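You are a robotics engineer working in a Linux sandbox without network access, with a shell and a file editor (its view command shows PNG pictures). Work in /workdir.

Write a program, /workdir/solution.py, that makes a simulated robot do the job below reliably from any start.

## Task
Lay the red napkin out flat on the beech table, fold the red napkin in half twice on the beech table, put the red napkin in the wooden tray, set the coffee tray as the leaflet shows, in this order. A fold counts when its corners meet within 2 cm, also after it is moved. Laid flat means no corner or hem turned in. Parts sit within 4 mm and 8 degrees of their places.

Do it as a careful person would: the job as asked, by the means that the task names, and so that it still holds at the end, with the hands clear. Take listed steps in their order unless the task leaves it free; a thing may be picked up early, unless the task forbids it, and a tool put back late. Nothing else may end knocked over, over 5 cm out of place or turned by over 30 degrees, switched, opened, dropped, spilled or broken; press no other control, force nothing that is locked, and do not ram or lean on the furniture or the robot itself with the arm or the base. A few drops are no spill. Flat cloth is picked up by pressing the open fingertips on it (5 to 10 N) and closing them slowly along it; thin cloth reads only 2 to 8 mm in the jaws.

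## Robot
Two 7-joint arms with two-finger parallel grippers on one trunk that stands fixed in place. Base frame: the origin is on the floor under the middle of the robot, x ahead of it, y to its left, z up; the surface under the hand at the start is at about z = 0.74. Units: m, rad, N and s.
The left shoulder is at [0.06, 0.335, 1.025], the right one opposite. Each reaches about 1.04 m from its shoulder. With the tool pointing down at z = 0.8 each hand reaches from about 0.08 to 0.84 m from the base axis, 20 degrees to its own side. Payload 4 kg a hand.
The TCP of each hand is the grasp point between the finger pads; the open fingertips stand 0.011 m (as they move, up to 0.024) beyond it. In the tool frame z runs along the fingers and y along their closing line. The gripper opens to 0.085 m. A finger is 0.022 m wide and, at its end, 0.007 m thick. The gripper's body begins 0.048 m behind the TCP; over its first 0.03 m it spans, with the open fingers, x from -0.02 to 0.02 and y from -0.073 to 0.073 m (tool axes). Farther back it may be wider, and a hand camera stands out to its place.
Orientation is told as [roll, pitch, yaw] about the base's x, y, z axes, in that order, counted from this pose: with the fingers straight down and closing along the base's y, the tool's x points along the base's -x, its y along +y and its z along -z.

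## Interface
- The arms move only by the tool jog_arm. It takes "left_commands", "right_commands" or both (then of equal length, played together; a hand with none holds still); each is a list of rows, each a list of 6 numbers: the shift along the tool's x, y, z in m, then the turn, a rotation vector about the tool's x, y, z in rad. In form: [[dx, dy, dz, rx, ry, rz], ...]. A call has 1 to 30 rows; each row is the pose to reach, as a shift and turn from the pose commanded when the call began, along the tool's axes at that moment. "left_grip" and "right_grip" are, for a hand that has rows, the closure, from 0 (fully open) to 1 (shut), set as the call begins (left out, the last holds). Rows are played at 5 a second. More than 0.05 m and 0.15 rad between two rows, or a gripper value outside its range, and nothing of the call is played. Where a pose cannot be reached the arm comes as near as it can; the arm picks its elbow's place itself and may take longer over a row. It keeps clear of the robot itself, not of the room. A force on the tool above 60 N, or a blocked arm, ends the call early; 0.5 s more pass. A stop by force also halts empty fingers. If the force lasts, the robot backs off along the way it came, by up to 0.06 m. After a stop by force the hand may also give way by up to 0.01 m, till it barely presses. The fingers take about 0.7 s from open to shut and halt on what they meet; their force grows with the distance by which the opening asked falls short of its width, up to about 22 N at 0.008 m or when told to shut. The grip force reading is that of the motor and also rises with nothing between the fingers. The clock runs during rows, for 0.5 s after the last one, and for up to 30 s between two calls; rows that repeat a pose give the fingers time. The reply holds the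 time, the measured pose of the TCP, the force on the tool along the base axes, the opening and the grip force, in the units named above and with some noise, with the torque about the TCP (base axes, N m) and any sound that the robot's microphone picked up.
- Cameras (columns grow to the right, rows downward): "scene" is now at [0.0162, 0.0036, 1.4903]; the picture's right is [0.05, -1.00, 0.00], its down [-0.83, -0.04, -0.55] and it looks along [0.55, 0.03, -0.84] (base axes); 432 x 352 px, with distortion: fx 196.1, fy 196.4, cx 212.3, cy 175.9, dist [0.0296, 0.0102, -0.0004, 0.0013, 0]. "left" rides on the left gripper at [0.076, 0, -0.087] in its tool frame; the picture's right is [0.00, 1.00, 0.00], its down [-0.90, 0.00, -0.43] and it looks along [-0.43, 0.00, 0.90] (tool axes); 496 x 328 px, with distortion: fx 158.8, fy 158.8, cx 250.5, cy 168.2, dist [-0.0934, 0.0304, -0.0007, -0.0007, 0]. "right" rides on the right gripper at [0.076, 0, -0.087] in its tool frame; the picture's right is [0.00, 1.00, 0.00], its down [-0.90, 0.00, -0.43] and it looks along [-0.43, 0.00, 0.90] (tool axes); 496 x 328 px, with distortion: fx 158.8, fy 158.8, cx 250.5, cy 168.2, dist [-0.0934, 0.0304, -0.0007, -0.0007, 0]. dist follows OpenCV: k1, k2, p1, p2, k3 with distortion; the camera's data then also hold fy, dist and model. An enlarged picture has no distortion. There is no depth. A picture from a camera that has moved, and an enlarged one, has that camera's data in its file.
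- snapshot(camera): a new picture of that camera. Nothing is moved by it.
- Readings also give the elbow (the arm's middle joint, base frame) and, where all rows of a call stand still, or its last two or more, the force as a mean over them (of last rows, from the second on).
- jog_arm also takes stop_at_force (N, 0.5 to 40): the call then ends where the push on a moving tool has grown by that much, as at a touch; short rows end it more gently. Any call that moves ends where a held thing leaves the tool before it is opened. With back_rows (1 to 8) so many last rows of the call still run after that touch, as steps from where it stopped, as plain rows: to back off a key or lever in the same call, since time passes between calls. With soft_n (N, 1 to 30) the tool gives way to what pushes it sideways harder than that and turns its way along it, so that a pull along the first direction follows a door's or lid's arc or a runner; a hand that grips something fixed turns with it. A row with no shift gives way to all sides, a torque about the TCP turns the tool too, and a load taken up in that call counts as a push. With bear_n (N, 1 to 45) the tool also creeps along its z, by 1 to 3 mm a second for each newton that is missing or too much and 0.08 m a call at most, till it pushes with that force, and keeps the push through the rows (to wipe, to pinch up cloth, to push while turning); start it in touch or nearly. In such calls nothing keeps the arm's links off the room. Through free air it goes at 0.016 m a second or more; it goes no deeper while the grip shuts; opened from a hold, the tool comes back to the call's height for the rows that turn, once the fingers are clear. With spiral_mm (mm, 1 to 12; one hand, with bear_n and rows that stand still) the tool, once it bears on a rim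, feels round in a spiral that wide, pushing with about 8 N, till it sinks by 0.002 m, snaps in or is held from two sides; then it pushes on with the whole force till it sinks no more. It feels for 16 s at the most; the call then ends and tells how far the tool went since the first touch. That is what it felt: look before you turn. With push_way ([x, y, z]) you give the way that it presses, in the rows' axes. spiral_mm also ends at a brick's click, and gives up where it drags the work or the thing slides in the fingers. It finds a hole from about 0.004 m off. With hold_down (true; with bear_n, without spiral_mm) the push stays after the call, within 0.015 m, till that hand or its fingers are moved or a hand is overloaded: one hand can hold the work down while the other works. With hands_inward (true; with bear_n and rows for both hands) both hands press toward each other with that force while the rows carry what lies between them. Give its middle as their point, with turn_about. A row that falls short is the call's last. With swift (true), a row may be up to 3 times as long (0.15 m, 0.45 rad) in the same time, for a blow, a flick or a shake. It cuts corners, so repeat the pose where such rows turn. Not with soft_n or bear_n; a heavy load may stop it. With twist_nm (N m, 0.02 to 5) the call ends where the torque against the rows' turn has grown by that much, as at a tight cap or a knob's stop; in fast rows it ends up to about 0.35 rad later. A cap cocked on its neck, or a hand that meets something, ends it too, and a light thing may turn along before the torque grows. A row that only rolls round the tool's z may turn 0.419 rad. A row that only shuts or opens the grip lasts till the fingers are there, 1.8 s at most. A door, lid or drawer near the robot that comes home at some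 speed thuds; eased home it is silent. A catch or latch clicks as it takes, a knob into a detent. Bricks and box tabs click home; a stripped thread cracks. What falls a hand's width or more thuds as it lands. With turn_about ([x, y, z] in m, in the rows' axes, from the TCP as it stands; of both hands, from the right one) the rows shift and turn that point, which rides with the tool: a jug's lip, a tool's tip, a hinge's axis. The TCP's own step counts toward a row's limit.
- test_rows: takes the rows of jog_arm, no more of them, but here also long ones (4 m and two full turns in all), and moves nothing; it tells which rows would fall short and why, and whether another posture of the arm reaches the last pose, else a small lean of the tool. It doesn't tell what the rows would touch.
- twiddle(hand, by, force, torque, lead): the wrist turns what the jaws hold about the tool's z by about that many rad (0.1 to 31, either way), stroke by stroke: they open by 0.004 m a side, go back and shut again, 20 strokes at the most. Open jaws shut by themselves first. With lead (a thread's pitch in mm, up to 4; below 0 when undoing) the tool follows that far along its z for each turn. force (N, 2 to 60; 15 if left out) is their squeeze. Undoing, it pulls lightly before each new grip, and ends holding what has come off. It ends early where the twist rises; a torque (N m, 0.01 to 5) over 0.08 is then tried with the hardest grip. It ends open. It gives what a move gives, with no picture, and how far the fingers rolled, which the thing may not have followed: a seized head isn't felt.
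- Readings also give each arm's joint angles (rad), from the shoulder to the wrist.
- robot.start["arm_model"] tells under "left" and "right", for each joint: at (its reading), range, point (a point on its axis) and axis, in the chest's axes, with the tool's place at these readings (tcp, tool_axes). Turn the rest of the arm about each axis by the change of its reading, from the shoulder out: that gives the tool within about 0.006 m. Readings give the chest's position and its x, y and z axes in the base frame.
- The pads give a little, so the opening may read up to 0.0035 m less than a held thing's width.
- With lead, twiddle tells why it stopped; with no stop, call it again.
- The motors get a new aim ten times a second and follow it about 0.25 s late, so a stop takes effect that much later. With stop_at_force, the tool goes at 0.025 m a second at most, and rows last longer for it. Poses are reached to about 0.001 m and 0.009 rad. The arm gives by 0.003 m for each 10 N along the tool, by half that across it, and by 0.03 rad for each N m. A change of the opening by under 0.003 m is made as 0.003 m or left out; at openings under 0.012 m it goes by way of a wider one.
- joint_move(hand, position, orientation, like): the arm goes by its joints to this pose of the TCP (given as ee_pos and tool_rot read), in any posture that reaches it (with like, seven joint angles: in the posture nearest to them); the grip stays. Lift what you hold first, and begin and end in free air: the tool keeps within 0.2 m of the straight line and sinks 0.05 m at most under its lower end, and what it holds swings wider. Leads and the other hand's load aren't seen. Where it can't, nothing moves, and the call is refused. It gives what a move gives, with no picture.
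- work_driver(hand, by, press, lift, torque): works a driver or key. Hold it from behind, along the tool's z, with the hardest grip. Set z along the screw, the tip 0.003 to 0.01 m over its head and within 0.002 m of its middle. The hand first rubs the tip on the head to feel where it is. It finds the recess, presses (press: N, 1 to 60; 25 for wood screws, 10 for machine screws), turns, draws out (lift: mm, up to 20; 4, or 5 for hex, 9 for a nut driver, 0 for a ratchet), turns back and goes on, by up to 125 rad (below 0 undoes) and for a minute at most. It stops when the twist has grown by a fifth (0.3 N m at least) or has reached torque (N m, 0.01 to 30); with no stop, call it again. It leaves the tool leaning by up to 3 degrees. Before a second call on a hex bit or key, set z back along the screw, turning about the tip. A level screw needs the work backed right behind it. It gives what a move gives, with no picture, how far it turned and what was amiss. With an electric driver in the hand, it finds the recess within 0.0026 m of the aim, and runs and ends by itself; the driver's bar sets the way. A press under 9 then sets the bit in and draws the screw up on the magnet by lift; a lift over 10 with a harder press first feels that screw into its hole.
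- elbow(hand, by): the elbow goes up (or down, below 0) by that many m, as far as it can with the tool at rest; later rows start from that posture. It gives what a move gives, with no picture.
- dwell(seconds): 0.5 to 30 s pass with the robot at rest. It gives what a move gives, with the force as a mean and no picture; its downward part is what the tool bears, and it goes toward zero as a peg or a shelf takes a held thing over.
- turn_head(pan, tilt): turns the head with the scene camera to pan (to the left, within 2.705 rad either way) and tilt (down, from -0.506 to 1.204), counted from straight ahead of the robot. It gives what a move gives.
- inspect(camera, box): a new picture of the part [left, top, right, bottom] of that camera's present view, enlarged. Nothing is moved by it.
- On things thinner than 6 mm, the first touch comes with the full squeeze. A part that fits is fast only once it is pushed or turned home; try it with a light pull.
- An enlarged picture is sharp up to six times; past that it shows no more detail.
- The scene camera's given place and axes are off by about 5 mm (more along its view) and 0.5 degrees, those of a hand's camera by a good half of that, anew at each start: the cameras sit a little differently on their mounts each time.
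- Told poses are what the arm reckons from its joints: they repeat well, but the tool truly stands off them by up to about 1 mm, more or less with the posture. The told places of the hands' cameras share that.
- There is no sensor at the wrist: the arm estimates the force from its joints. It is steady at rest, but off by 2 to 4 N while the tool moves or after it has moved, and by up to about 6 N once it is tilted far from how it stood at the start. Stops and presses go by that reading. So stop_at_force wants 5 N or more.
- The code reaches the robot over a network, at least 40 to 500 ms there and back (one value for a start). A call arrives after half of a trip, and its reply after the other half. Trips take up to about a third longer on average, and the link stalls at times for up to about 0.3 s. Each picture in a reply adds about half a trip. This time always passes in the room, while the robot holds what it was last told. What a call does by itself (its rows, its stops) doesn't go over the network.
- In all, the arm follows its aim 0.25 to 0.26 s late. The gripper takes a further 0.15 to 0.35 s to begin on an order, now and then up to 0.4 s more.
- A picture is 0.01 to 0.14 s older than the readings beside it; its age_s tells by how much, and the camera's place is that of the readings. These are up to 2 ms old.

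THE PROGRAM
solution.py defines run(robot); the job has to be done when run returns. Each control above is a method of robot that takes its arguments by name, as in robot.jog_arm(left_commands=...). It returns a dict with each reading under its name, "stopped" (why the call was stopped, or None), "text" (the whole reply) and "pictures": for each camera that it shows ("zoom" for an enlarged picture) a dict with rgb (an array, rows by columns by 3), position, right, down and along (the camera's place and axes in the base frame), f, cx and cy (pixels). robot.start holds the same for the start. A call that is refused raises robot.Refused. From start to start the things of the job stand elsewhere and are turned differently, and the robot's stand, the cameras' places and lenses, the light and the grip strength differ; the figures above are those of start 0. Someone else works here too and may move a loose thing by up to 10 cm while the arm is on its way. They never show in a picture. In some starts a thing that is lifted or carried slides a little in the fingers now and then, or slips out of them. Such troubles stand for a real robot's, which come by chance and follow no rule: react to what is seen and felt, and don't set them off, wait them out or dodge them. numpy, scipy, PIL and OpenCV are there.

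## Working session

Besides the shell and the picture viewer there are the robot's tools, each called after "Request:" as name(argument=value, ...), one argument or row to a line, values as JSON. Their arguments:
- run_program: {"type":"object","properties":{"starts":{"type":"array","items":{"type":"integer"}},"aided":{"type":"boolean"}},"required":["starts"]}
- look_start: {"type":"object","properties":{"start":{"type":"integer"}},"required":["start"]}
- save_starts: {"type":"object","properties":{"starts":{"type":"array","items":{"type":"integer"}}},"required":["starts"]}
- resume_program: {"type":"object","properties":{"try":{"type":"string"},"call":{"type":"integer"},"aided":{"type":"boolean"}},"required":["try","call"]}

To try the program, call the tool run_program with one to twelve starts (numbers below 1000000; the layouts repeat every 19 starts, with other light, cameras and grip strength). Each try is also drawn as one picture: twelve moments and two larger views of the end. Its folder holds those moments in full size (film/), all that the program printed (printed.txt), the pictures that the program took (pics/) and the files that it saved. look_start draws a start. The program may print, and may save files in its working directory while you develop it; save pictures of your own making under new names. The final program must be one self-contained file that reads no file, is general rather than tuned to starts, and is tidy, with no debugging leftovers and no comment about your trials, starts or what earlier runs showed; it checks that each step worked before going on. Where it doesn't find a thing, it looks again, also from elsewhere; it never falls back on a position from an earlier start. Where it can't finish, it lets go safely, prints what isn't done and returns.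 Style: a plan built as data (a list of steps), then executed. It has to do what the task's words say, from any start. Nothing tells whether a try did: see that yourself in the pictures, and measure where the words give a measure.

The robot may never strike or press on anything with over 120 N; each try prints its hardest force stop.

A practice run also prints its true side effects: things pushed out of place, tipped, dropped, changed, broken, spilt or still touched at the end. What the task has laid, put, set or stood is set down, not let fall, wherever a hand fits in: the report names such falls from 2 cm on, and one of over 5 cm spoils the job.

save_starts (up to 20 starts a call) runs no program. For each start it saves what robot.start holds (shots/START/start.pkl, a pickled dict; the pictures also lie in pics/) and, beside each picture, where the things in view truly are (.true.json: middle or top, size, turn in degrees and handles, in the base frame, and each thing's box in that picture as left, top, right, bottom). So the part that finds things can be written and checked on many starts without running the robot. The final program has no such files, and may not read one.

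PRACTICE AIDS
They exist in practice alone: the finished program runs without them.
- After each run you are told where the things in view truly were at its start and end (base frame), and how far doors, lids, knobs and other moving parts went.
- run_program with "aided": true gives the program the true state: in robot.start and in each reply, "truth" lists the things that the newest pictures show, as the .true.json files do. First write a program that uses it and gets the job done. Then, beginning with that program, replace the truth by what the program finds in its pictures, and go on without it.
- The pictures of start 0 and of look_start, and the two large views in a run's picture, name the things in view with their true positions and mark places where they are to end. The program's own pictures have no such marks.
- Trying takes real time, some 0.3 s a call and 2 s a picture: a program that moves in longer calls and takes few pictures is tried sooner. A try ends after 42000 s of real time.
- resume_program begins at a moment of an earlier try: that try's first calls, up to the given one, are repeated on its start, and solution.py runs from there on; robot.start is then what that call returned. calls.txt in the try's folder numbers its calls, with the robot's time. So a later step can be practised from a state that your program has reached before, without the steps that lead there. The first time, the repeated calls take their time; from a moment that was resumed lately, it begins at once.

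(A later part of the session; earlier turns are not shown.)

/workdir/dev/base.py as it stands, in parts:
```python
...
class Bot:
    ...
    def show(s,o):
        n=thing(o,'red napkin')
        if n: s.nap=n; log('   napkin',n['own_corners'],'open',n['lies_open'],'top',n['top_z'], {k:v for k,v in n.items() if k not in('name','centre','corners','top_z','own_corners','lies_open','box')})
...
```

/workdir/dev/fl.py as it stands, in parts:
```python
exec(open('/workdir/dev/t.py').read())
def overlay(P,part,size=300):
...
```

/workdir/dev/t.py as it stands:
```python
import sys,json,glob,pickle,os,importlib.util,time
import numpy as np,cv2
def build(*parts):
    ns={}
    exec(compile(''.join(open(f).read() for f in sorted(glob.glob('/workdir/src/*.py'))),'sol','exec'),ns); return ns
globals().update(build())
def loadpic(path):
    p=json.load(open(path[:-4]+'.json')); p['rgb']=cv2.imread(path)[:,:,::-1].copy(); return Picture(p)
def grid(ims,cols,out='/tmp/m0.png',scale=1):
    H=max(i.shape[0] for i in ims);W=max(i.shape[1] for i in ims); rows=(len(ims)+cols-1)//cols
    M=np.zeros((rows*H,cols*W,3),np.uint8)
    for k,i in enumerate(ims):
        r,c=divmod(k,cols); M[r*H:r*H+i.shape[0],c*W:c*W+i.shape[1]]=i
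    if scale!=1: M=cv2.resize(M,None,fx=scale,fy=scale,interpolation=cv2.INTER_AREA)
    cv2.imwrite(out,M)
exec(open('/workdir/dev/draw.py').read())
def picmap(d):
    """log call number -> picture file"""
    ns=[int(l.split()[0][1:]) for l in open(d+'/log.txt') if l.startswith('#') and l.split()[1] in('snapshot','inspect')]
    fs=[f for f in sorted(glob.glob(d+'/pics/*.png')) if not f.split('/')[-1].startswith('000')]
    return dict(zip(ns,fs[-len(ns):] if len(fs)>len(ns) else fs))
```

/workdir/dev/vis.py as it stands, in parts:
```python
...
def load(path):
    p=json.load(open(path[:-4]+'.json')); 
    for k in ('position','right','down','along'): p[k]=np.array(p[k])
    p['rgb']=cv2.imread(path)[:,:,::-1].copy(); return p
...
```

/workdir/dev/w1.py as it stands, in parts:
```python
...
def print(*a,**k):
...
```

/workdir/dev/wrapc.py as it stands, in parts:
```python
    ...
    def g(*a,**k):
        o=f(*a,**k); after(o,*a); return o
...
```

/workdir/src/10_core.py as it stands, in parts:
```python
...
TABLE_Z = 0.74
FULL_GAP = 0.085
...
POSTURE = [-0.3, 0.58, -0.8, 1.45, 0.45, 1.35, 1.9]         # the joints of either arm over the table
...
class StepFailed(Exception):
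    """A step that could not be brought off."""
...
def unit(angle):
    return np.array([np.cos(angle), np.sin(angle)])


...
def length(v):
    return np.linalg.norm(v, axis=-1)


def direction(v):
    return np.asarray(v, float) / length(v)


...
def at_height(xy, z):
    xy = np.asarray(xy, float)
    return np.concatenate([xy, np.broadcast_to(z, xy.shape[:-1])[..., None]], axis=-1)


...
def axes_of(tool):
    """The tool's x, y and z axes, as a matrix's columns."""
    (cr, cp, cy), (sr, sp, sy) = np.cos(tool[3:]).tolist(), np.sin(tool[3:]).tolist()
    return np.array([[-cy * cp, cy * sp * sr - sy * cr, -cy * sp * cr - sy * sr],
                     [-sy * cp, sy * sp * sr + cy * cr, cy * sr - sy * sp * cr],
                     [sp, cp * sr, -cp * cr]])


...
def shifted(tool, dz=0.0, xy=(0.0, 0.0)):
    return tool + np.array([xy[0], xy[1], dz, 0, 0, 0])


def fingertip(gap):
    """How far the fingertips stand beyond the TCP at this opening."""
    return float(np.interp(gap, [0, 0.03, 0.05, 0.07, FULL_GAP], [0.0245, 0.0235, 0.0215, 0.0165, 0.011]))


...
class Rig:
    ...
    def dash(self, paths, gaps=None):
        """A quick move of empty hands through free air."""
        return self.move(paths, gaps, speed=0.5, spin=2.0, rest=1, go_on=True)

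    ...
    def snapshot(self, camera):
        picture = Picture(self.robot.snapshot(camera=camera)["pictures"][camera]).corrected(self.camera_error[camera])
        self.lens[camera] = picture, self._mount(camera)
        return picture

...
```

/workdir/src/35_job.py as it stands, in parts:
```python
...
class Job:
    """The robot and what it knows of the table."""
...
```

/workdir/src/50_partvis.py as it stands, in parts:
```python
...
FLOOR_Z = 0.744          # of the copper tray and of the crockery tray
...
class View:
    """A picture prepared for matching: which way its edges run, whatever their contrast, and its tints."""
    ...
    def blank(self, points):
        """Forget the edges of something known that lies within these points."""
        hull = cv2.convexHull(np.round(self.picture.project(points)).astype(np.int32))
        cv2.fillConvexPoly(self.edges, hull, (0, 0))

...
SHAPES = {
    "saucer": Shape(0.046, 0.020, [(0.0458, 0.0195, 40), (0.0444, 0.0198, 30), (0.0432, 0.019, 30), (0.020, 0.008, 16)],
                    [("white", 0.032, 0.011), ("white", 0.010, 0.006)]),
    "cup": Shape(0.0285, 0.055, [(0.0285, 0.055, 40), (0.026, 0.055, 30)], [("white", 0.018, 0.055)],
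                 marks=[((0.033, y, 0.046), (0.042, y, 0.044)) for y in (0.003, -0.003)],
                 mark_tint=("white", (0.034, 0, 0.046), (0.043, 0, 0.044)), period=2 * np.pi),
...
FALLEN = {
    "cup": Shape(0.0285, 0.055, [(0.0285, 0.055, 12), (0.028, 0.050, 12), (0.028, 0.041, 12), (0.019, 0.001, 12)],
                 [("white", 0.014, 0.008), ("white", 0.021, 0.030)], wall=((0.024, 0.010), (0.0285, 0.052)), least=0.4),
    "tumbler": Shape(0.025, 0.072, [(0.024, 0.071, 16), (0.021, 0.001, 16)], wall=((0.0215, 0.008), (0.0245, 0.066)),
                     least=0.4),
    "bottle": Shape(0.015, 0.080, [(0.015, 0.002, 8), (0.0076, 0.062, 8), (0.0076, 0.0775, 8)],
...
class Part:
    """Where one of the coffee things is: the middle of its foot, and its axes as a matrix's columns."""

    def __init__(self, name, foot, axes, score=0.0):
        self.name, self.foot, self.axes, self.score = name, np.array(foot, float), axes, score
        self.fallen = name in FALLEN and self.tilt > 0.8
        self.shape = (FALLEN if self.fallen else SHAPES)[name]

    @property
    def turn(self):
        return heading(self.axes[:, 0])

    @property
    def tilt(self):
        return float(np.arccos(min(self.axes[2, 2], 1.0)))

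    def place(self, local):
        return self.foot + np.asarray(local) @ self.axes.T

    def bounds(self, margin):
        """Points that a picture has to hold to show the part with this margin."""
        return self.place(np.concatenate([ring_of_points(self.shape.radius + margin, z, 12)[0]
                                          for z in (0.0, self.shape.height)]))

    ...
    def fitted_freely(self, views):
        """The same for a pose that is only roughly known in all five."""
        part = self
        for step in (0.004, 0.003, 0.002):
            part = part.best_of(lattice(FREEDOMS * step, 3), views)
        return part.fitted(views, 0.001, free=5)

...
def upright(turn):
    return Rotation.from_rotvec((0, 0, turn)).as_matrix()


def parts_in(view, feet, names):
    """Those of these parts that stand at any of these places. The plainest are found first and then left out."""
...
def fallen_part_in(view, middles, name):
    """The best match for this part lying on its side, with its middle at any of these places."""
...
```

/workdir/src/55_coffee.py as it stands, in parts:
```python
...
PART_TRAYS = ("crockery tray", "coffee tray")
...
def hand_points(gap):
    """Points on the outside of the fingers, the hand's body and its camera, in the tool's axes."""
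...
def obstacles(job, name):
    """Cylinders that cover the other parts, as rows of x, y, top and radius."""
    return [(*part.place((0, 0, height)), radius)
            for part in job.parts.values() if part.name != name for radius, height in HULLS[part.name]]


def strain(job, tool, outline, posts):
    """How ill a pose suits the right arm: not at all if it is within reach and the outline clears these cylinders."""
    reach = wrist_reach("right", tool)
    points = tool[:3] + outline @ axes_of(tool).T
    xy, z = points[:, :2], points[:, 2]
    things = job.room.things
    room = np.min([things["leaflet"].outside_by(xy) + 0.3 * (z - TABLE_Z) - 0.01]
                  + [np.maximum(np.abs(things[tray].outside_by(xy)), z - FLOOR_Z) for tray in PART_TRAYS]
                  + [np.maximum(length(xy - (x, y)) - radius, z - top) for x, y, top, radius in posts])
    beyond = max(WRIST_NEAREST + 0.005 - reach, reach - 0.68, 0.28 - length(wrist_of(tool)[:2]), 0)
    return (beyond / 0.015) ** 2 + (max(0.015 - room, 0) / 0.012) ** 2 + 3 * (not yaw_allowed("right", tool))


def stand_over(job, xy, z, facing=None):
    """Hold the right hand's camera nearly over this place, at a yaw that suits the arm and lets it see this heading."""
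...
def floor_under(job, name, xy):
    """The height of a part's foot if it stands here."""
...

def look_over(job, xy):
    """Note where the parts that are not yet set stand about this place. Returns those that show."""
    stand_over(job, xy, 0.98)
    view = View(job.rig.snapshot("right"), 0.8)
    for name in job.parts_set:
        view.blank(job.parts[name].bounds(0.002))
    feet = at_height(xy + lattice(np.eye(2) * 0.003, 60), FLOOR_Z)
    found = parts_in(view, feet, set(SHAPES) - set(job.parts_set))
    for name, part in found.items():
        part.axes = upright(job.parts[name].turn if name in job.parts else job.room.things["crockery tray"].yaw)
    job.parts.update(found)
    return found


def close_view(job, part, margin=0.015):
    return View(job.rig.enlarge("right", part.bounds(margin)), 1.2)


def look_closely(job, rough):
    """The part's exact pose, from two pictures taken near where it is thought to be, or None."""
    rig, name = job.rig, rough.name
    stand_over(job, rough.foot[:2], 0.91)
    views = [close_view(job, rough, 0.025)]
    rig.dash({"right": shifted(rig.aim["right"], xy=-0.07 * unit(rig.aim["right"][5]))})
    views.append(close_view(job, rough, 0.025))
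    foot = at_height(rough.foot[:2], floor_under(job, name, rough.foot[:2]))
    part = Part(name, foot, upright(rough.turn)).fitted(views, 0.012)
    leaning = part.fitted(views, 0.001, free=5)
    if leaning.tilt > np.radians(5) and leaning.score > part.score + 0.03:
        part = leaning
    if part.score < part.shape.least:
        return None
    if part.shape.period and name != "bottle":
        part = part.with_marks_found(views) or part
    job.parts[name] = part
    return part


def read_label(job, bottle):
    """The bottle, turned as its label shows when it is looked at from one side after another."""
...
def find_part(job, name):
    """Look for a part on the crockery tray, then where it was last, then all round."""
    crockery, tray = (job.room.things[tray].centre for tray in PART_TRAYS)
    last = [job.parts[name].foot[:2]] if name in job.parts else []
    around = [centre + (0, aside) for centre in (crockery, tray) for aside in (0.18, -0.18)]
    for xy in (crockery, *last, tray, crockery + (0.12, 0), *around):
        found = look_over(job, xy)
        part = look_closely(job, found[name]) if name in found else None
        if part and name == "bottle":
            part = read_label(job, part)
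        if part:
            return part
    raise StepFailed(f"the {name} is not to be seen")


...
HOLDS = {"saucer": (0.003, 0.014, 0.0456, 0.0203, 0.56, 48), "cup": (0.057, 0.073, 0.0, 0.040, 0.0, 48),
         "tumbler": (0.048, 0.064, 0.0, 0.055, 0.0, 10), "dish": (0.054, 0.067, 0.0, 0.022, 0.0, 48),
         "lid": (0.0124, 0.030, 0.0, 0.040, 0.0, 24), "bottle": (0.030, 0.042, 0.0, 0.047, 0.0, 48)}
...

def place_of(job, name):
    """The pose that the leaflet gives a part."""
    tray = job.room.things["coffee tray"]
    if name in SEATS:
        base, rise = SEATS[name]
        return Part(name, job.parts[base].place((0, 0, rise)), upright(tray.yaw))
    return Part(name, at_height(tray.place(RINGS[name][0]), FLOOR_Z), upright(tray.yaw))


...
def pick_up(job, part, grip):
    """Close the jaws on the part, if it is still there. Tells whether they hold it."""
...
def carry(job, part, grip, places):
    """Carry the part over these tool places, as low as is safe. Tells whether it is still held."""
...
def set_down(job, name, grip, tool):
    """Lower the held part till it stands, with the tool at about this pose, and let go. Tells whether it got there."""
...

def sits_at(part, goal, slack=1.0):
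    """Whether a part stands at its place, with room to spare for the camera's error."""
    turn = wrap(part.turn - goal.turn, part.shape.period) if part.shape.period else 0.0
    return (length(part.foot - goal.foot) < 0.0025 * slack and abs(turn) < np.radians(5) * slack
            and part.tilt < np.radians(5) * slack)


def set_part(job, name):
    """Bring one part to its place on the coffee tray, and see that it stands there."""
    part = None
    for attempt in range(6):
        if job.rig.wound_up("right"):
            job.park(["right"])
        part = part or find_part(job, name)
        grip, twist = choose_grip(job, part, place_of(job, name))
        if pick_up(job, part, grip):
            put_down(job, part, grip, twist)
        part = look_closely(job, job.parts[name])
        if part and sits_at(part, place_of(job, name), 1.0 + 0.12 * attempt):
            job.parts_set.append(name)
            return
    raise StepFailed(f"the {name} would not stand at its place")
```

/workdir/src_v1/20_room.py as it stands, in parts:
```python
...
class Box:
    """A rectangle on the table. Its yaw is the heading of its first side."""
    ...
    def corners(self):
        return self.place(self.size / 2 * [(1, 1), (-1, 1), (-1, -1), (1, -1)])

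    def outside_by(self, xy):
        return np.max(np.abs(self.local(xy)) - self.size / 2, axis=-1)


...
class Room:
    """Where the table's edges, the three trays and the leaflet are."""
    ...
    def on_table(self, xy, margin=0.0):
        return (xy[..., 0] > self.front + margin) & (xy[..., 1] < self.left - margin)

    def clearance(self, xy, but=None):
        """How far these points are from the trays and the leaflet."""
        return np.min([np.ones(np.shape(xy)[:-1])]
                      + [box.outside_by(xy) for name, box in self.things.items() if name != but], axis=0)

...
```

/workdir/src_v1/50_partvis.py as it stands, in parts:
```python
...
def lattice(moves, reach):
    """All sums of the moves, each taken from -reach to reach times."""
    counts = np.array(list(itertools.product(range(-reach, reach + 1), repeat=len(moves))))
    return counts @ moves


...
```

```bash
cd /workdir; cat > /tmp/a.py <<'EOF'
exec(open('/workdir/dev/t.py').read())
for n in range(19):
    T={t['name']:t for t in json.load(open('/workdir/shots/%d/pics/000_scene.true.json'%n))['things']}
    r=Room(loadpic('/workdir/shots/%d/pics/000_scene.png'%n)); t=T['beech table']
    print(n,'%.2f'%(r.things['crockery tray'].corners()[:,1].min()-(t['top'][1]-0.615)),end='; ')
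print(); print(pickle.load(open('/workdir/shots/0/start.pkl','rb'))['arm_model']['right']['range'])
EOF
python3 /tmp/a.py; python3 - <<'EOF'
import os; os.chdir('/workdir')
def sub(f,a,b):
    s=open('src/'+f).read(); assert s.count(a)==1,(f,a,s.count(a)); open('src/'+f,'w').write(s.replace(a,b))
sub('50_partvis.py','''(0.019, 0.001, 12)],
                 [("white", 0.014, 0.008), ("white", 0.021, 0.030)], wall=((0.024, 0.010), (0.0285, 0.052)), least=0.4),''','''(0.02, 0.001, 12)],
                 [("white", 0.014, 0.008), ("white", 0.021, 0.030)], wall=((0.0265, 0.018), (0.0285, 0.052)), least=0.4),''')
sub('55_coffee.py','''    room = np.min([things["leaflet"].outside_by(xy) + 0.3 * (z - TABLE_Z) - 0.01]
''','''    room = np.min([things["leaflet"].outside_by(xy) + 0.3 * (z - TABLE_Z) - 0.01, z - TABLE_Z + 0.008]
''')
sub('55_coffee.py','''def look_over(job, xy):
    """Note where the parts that are not yet set stand about this place. Returns those that show."""
    stand_over(job, xy, 0.98)
    view = View(job.rig.snapshot("right"), 0.8)
    for name in job.parts_set:
        view.blank(job.parts[name].bounds(0.002))
    feet = at_height(xy + lattice(np.eye(2) * 0.003, 60), FLOOR_Z)
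''','''def view_over(job, xy):
    """A view down on this place, with the parts that are set left out."""
    stand_over(job, xy, 0.98)
    view = View(job.rig.snapshot("right"), 0.8)
    for name in job.parts_set:
        view.blank(job.parts[name].bounds(0.002))
    return view


def look_over(job, xy):
    """Note where the parts that are not yet set stand about this place. Returns those that show."""
    view, feet = view_over(job, xy), at_height(xy + lattice(np.eye(2) * 0.003, 60), FLOOR_Z)
''')
sub('55_coffee.py','''def look_closely(job, rough):
    """The part's exact pose, from two pictures taken near where it is thought to be, or None."""
    rig, name = job.rig, rough.name
    stand_over(job, rough.foot[:2], 0.91)
    views = [close_view(job, rough, 0.025)]
    rig.dash({"right": shifted(rig.aim["right"], xy=-0.07 * unit(rig.aim["right"][5]))})
    views.append(close_view(job, rough, 0.025))
''','''def two_close_views(job, part):
    rig = job.rig
    stand_over(job, part.middle[:2], 0.91)
    first = close_view(job, part, 0.025)
    rig.dash({"right": shifted(rig.aim["right"], xy=-0.07 * unit(rig.aim["right"][5]))})
    return [first, close_view(job, part, 0.025)]


def look_for_fallen(job, name, xy):
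    """The part's pose if it lies on its side about this place, else None."""
    middles = at_height(xy + lattice(np.eye(2) * 0.004, 38), FLOOR_Z + FALLEN[name].radius)
    view = view_over(job, xy)
    parts_in(view, middles - (0, 0, FALLEN[name].radius), set(SHAPES) - {name, *job.parts_set})
    rough = fallen_part_in(view, middles, name)
    part = rough.fitted_freely(two_close_views(job, rough))
    return part if part.fallen and part.score > part.shape.least else None


def look_closely(job, rough):
    """The part's exact pose, from two pictures taken near where it is thought to stand, or None."""
    name, views = rough.name, two_close_views(job, rough)
''')
sub('55_coffee.py','''    """Look for a part on the crockery tray, then where it was last, then all round."""
    crockery, tray = (job.room.things[tray].centre for tray in PART_TRAYS)
    last = [job.parts[name].foot[:2]] if name in job.parts else []
    around = [centre + (0, aside) for centre in (crockery, tray) for aside in (0.18, -0.18)]
    for xy in (crockery, *last, tray, crockery + (0.12, 0), *around):
        found = look_over(job, xy)
        part = look_closely(job, found[name]) if name in found else None
        if part and name == "bottle":
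            part = read_label(job, part)
        if part:
            return part
    raise StepFailed(f"the {name} is not to be seen")
''','''    """Look for a part on the crockery tray, then where it was last, then all round; first standing, then fallen."""
    crockery, tray = (job.room.things[tray].centre for tray in PART_TRAYS)
    likely = [crockery, job.parts[name].middle[:2]] if name in job.parts else [crockery]
    around = [centre + (0, aside) for centre in (crockery, tray) for aside in (0.18, -0.18)]
    for places in (likely, [tray, crockery + (0.12, 0), *around]):
        for xy in places:
            found = look_over(job, xy)
            part = look_closely(job, found[name]) if name in found else None
            if part and name == "bottle":
                part = read_label(job, part)
            if part:
                return part
        for xy in places[::-1] if name in FALLEN else ():
            part = look_for_fallen(job, name, xy)
            if part:
                return part
    raise StepFailed(f"the {name} is not to be seen")
''')
sub('50_partvis.py','''    def place(self, local):
        return self.foot + np.asarray(local) @ self.axes.T
''','''    @property
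    def middle(self):
        return self.place((0, 0, self.shape.height / 2))

    def place(self, local):
        return self.foot + np.asarray(local) @ self.axes.T
''')
sub('55_coffee.py','''def place_of(job, name):''','''class CrossGrip(Grip):
    """A way to hold a fallen part: across its middle, with the tool aslant, so that it can also hold it upright."""

    def __init__(self, name, yaw, pitch):
        super().__init__(name, yaw, pitch)
        self.opening = min(self.width + 0.024, FULL_GAP)
        self.position = (0, 0, min(HOLDS[name][3], 0.04)) + (0.005 - fingertip(self.width)) * self.axes[:, 2]
        self.way_out = -0.055 * self.axes[:, 2]


def place_of(job, name):''')
sub('55_coffee.py','''def sits_at(part, goal, slack=1.0):''','''def stand_up(job, part):
    """Turn a fallen part upright and stand it on a free place beside the crockery tray or on it."""
    room, name, posts = job.room, part.name, obstacles(job, part.name)
    crockery = room.things["crockery tray"]
    places = crockery.centre + lattice(np.eye(2) * 0.04, 6)
    off_rim = crockery.outside_by(places)
    places = places[room.on_table(places, 0.06) & (room.clearance(places, but="crockery tray") > 0.06)
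                    & (np.abs(off_rim) > 0.04) & (off_rim < 0.085)
                    & np.all([length(places - (x, y)) > radius + 0.055 for x, y, _, radius in posts], axis=0)]
    goals = [Part(name, at_height(xy, floor_under(job, name, xy) - 0.002), upright(turn))
             for xy in places for turn in np.radians(np.arange(0, 360, 30))]

    def cost(grip, where):
        tool = grip.tool(where)
        toward_robot = -axes_of(tool)[:2, 2] @ direction(tool[:2] - (0.06, -0.335))
        return strain(job, tool, hand_points(grip.opening), posts) + 8 * max(toward_robot - 0.6, 0) + tool[4] ** 2

    grips = [CrossGrip(name, yaw, sense * pitch) for yaw in (0, np.pi) for sense in (1, -1)
             for pitch in np.linspace(0.3, 1.3, 6)]
    grips = sorted(grips, key=lambda grip: cost(grip, part))[:5]
    options = [(here + cost(grip, goal) + 0.3 * abs(grip.tool(goal)[5] - yaw) + 2 * length(goal.foot - part.foot), grip, goal)
               for grip in grips for here, yaw in [(cost(grip, part), grip.tool(part)[5])] for goal in goals]
    _, grip, goal = min(options, key=lambda option: option[0] + job.chance.normal(0, 0.2))
    job.parts[name] = part
    if pick_up(job, part, grip) and carry(job, part, grip, [grip.tool(goal)]):
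        if not set_down(job, name, grip, grip.tool(goal)):
            raise StepFailed(f"the {name} could not be set down")
    job.rig.move({"right": shifted(job.rig.aim["right"], 0.08)})


def sits_at(part, goal, slack=1.0):''')
sub('55_coffee.py','''        part = part or find_part(job, name)
''','''        part = part or find_part(job, name)
        if part.fallen:
            stand_up(job, part)
            part = None
            continue
''')
sub('55_coffee.py','for attempt in range(6):','for attempt in range(8):')
sub('55_coffee.py','1.0 + 0.12 * attempt','1.0 + 0.08 * attempt')
EOF
python3 dev/fl.py | head -3
cat > dev/su.py <<'EOF'
exec(open('/workdir/dev/t.py').read())
sys.path.insert(0,'/workdir/dev'); import ik as IK
G=Job.__init__.__globals__
FULL={'saucer':'coffee saucer','cup':'guest cup','tumbler':'small water tumbler','dish':'brass sweet dish','lid':'domed dish lid','bottle':'lemon cologne bottle'}
rng=np.random.default_rng(1); got={}
G['pick_up']=lambda job,part,grip: got.update(grip=grip) or True
G['carry']=lambda job,part,grip,pl: got.update(goal=pl[0]) or False
class FR:
    aim={'right':np.zeros(6)}
    def move(s,*a,**k): pass
for trial in range(int(sys.argv[1])):
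    n=trial%19; T={t['name']:t for t in json.load(open('/workdir/shots/%d/pics/000_scene.true.json'%n))['things']}
    job=Job.__new__(Job); job.room=Room(loadpic('/workdir/shots/%d/pics/000_scene.png'%n)); job.rig=FR(); job.parts={}; job.chance=rng
    t=T['copper coffee tray']; job.room.things['coffee tray']=Box(t['centre'][:2],np.radians(t['yaw']),(0.25,0.15))
    for k,v in FULL.items(): job.parts[k]=Part(k,np.r_[T[v]['centre'][:2],FLOOR_Z],upright(0))
    name=['cup','tumbler','bottle'][trial%3]
    for k in FULL:
        if k==name: break
        job.parts[k]=place_of(job,k)
    for _ in range(100):
        h=rng.uniform(0,6.28); ax=Rotation.from_euler('yz',(1.5,h)).as_matrix(); S=FALLEN[name]
        part=Part(name,job.parts[name].foot+[*(0.02*unit(h)+rng.normal(0,0.01,2)),S.radius],ax)
        if all(length(part.place((0,0,z))[:2]-(x,y))>r+S.radius for x,y,_,r in obstacles(job,name) for z in(0,0.03,S.height)): break
    t0=time.process_time(); stand_up(job,part); g=got['grip']; o=[]
    for tool in(g.tool(part),got['goal']):
        q,e=IK.ik('right',tool[:3],axes_of(tool),POSTURE,free7=False)
        o.append('%s yaw %4.0f pitch %4.0f strain %.1f q %s%s'%(tool[:3].round(2),np.degrees(tool[5]),np.degrees(tool[4]),strain(job,tool,hand_points(g.opening),obstacles(job,name)),q.round(1)[[3,4,5,6]],' XXX %.3f'%e if e>0.002 else ''))
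    print(n,name[:3],*o,'%.0fs'%(time.process_time()-t0),sep=' | ')
EOF
python3 dev/su.py 24
```

```text
0 0.13; 1 0.13; 2 0.14; 3 0.14; 4 0.13; 5 0.12; 6 0.13; 7 0.13; 8 0.13; 9 0.12; 10 0.13; 11 0.12; 12 0.13; 13 0.12; 14 0.13; 15 0.12; 16 0.12; 17 0.13; 18 0.13; 
[[-3.05433, 3.05433], [-2.19911, 2.19911], [-3.05433, 3.05433], [0.03491, 2.53073], [-3.05433, 3.05433], [-2.04204, 2.04204], [-3.05433, 3.05433]]
sc 0.35 mid [ 0.535  -0.437   0.7725] tilt 86 head 180 2.134659739
    1.2 sc 0.29 mid [ 0.5419 -0.4406  0.7593] tilt 80 head 177 3.4707721490000005
    2.5 sc 0.31 mid [ 0.5414 -0.446   0.7504] tilt 80 head 177 4.6826166979999995
0 | cup | [ 0.65 -0.37  0.79] yaw -199 pitch  -11 strain 0.0 q [ 1.   0.5  1.4 -0.5] | [ 0.7  -0.46  0.78] yaw -210 pitch   74 strain 0.0 q [ 2.  -0.6 -1.3 -0.1] | 1s
1 | tum | [ 0.4  -0.18  0.79] yaw  -40 pitch  -11 strain 0.8 q [2.2 1.2 0.8 0.8] | [ 0.48 -0.11  0.78] yaw  -60 pitch   74 strain 0.0 q [ 1.3 -0.1  1.3  2.2] | 1s
2 | bot | [ 0.56 -0.46  0.78] yaw -189 pitch  -23 strain 0.0 q [ 1.1  0.5  1.5 -0.2] | [ 0.46 -0.59  0.79] yaw -180 pitch   63 strain 0.0 q [ 2.3  0.6 -0.5  1. ] | 1s
3 | cup | [ 0.64 -0.36  0.79] yaw  -63 pitch  -34 strain 0.0 q [1.6 1.3 1.  0.9] | [ 0.75 -0.44  0.79] yaw -120 pitch   52 strain 0.0 q [1.  0.  0.9 1.6] | 1s
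4 | tum | [ 0.5  -0.3   0.79] yaw -161 pitch  -34 strain 0.0 q [ 1.2  0.5  1.6 -0.2] | [ 0.52 -0.33  0.79] yaw -150 pitch   52 strain 0.0 q [ 2.4  0.4 -0.6  0.9] | 1s
5 | bot | [ 0.43 -0.5   0.78] yaw -175 pitch   34 strain 2.1 q [ 2.4  0.4 -0.4  0.6] | [ 0.56 -0.41  0.79] yaw  -90 pitch  -52 strain 0.0 q [1.5 1.2 1.4 0.5] | 1s
6 | cup | [ 0.63 -0.38  0.79] yaw -165 pitch  -11 strain 0.0 q [1.1 0.6 1.3 0. ] | [ 0.67 -0.28  0.78] yaw -150 pitch   74 strain 0.0 q [ 2.   0.6 -0.6  1.1] | 1s
7 | tum | [ 0.49 -0.24  0.79] yaw -185 pitch  -34 strain 1.2 q [ 1.2  0.4  1.5 -0.5] | [ 0.51 -0.21  0.79] yaw -240 pitch   52 strain 0.0 q [2.  1.6 1.8 3.1] XXX 0.062 | 1s
8 | bot | [ 0.56 -0.46  0.78] yaw -201 pitch  -23 strain 0.0 q [ 1.   0.4  1.5 -0.4] | [ 0.55 -0.44  0.79] yaw -210 pitch   63 strain 0.0 q [ 2.4 -0.5 -1.3 -0.4] | 1s
9 | cup | [ 0.74 -0.38  0.79] yaw -242 pitch  -11 strain 7.3 q [ 0.4  2.4 -1.6  2.3] | [ 0.68 -0.38  0.78] yaw -210 pitch   74 strain 0.0 q [ 2.  -0.8 -1.2 -0.2] | 1s
10 | tum | [ 0.44 -0.24  0.79] yaw  -82 pitch  -34 strain 0.0 q [1.9 1.1 1.3 0.2] | [ 0.48 -0.22  0.79] yaw -120 pitch   52 strain 0.0 q [ 2.3  0.5 -0.2  1.1] | 1s
11 | bot | [ 0.42 -0.36  0.78] yaw  -22 pitch  -11 strain 0.4 q [2.3 1.4 0.6 1.4] | [ 0.48 -0.53  0.78] yaw  -90 pitch   74 strain 0.0 q [ 0.8 -0.1  1.8  2.2] | 1s
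12 | cup | [ 0.65 -0.37  0.79] yaw -160 pitch  -11 strain 0.0 q [1.  0.6 1.4 0.1] | [ 0.67 -0.34  0.78] yaw -180 pitch   74 strain 0.0 q [ 2.2  0.2 -1.5  0.8] | 1s
13 | tum | [ 0.53 -0.22  0.79] yaw -129 pitch  -34 strain 0.0 q [1.1 0.7 1.6 0.1] | [ 0.57 -0.28  0.79] yaw -180 pitch   52 strain 0.0 q [ 2.4 -0.3 -1.1  0.2] | 1s
14 | bot | [ 0.53 -0.39  0.78] yaw -111 pitch  -34 strain 0.0 q [1.5 0.9 1.3 0.4] | [ 0.52 -0.46  0.79] yaw -120 pitch   52 strain 0.0 q [ 1.7 -0.1  0.7  1.9] | 1s
15 | cup | [ 0.58 -0.43  0.79] yaw  -88 pitch   34 strain 0.0 q [1.3 0.1 1.1 1.9] | [ 0.72 -0.46  0.79] yaw  -90 pitch  -52 strain 0.0 q [0.8 1.1 1.4 1. ] | 1s
16 | tum | [ 0.52 -0.19  0.79] yaw -117 pitch  -34 strain 0.0 q [1.1 0.7 1.6 0.2] | [ 0.5  -0.17  0.79] yaw  -90 pitch   52 strain 0.0 q [1.8 0.1 0.5 1.7] | 1s
17 | bot | [ 0.6  -0.43  0.78] yaw -194 pitch  -23 strain 0.0 q [ 0.8  0.5  1.6 -0.3] | [ 0.61 -0.34  0.79] yaw -240 pitch   63 strain 0.0 q [2.  1.6 0.5 3.1] XXX 0.056 | 1s
18 | cup | [ 0.61 -0.29  0.79] yaw -251 pitch   34 strain 0.0 q [ 1.5  2.8 -0.8  1.8] | [ 0.72 -0.28  0.79] yaw -270 pitch  -52 strain 0.0 q [ 0.8  2.3 -1.5  2.1] | 1s
0 | tum | [ 0.42 -0.16  0.79] yaw  -87 pitch  -34 strain 0.0 q [1.7 0.9 1.4 0.1] | [ 0.52 -0.24  0.79] yaw  -90 pitch   52 strain 0.0 q [ 1.7 -0.   0.7  1.9] | 1s
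1 | bot | [ 0.46 -0.28  0.78] yaw -257 pitch   34 strain 0.0 q [2.  1.6 2.  3.1] XXX 0.032 | [ 0.48 -0.35  0.79] yaw -240 pitch  -52 strain 0.1 q [ 1.3  2.7 -1.5  2.7] | 1s
2 | cup | [ 0.58 -0.53  0.79] yaw  -87 pitch   34 strain 0.0 q [1.  0.2 1.4 2.1] | [ 0.55 -0.38  0.79] yaw  -60 pitch  -52 strain 0.2 q [2.  1.7 1.3 0.3] | 1s
3 | tum | [ 0.56 -0.22  0.79] yaw -148 pitch  -11 strain 0.0 q [ 1.4  0.6  1.2 -0.1] | [ 0.58 -0.16  0.78] yaw -150 pitch   74 strain 0.0 q [ 2.3  0.4 -1.2  1.3] | 1s
4 | bot | [ 0.45 -0.4   0.78] yaw  -40 pitch  -11 strain 0.0 q [2.2 1.3 0.6 1.4] | [ 0.49 -0.42  0.79] yaw  -90 pitch   74 strain 0.0 q [ 1.2 -0.2  1.5  2.3] | 1s
```

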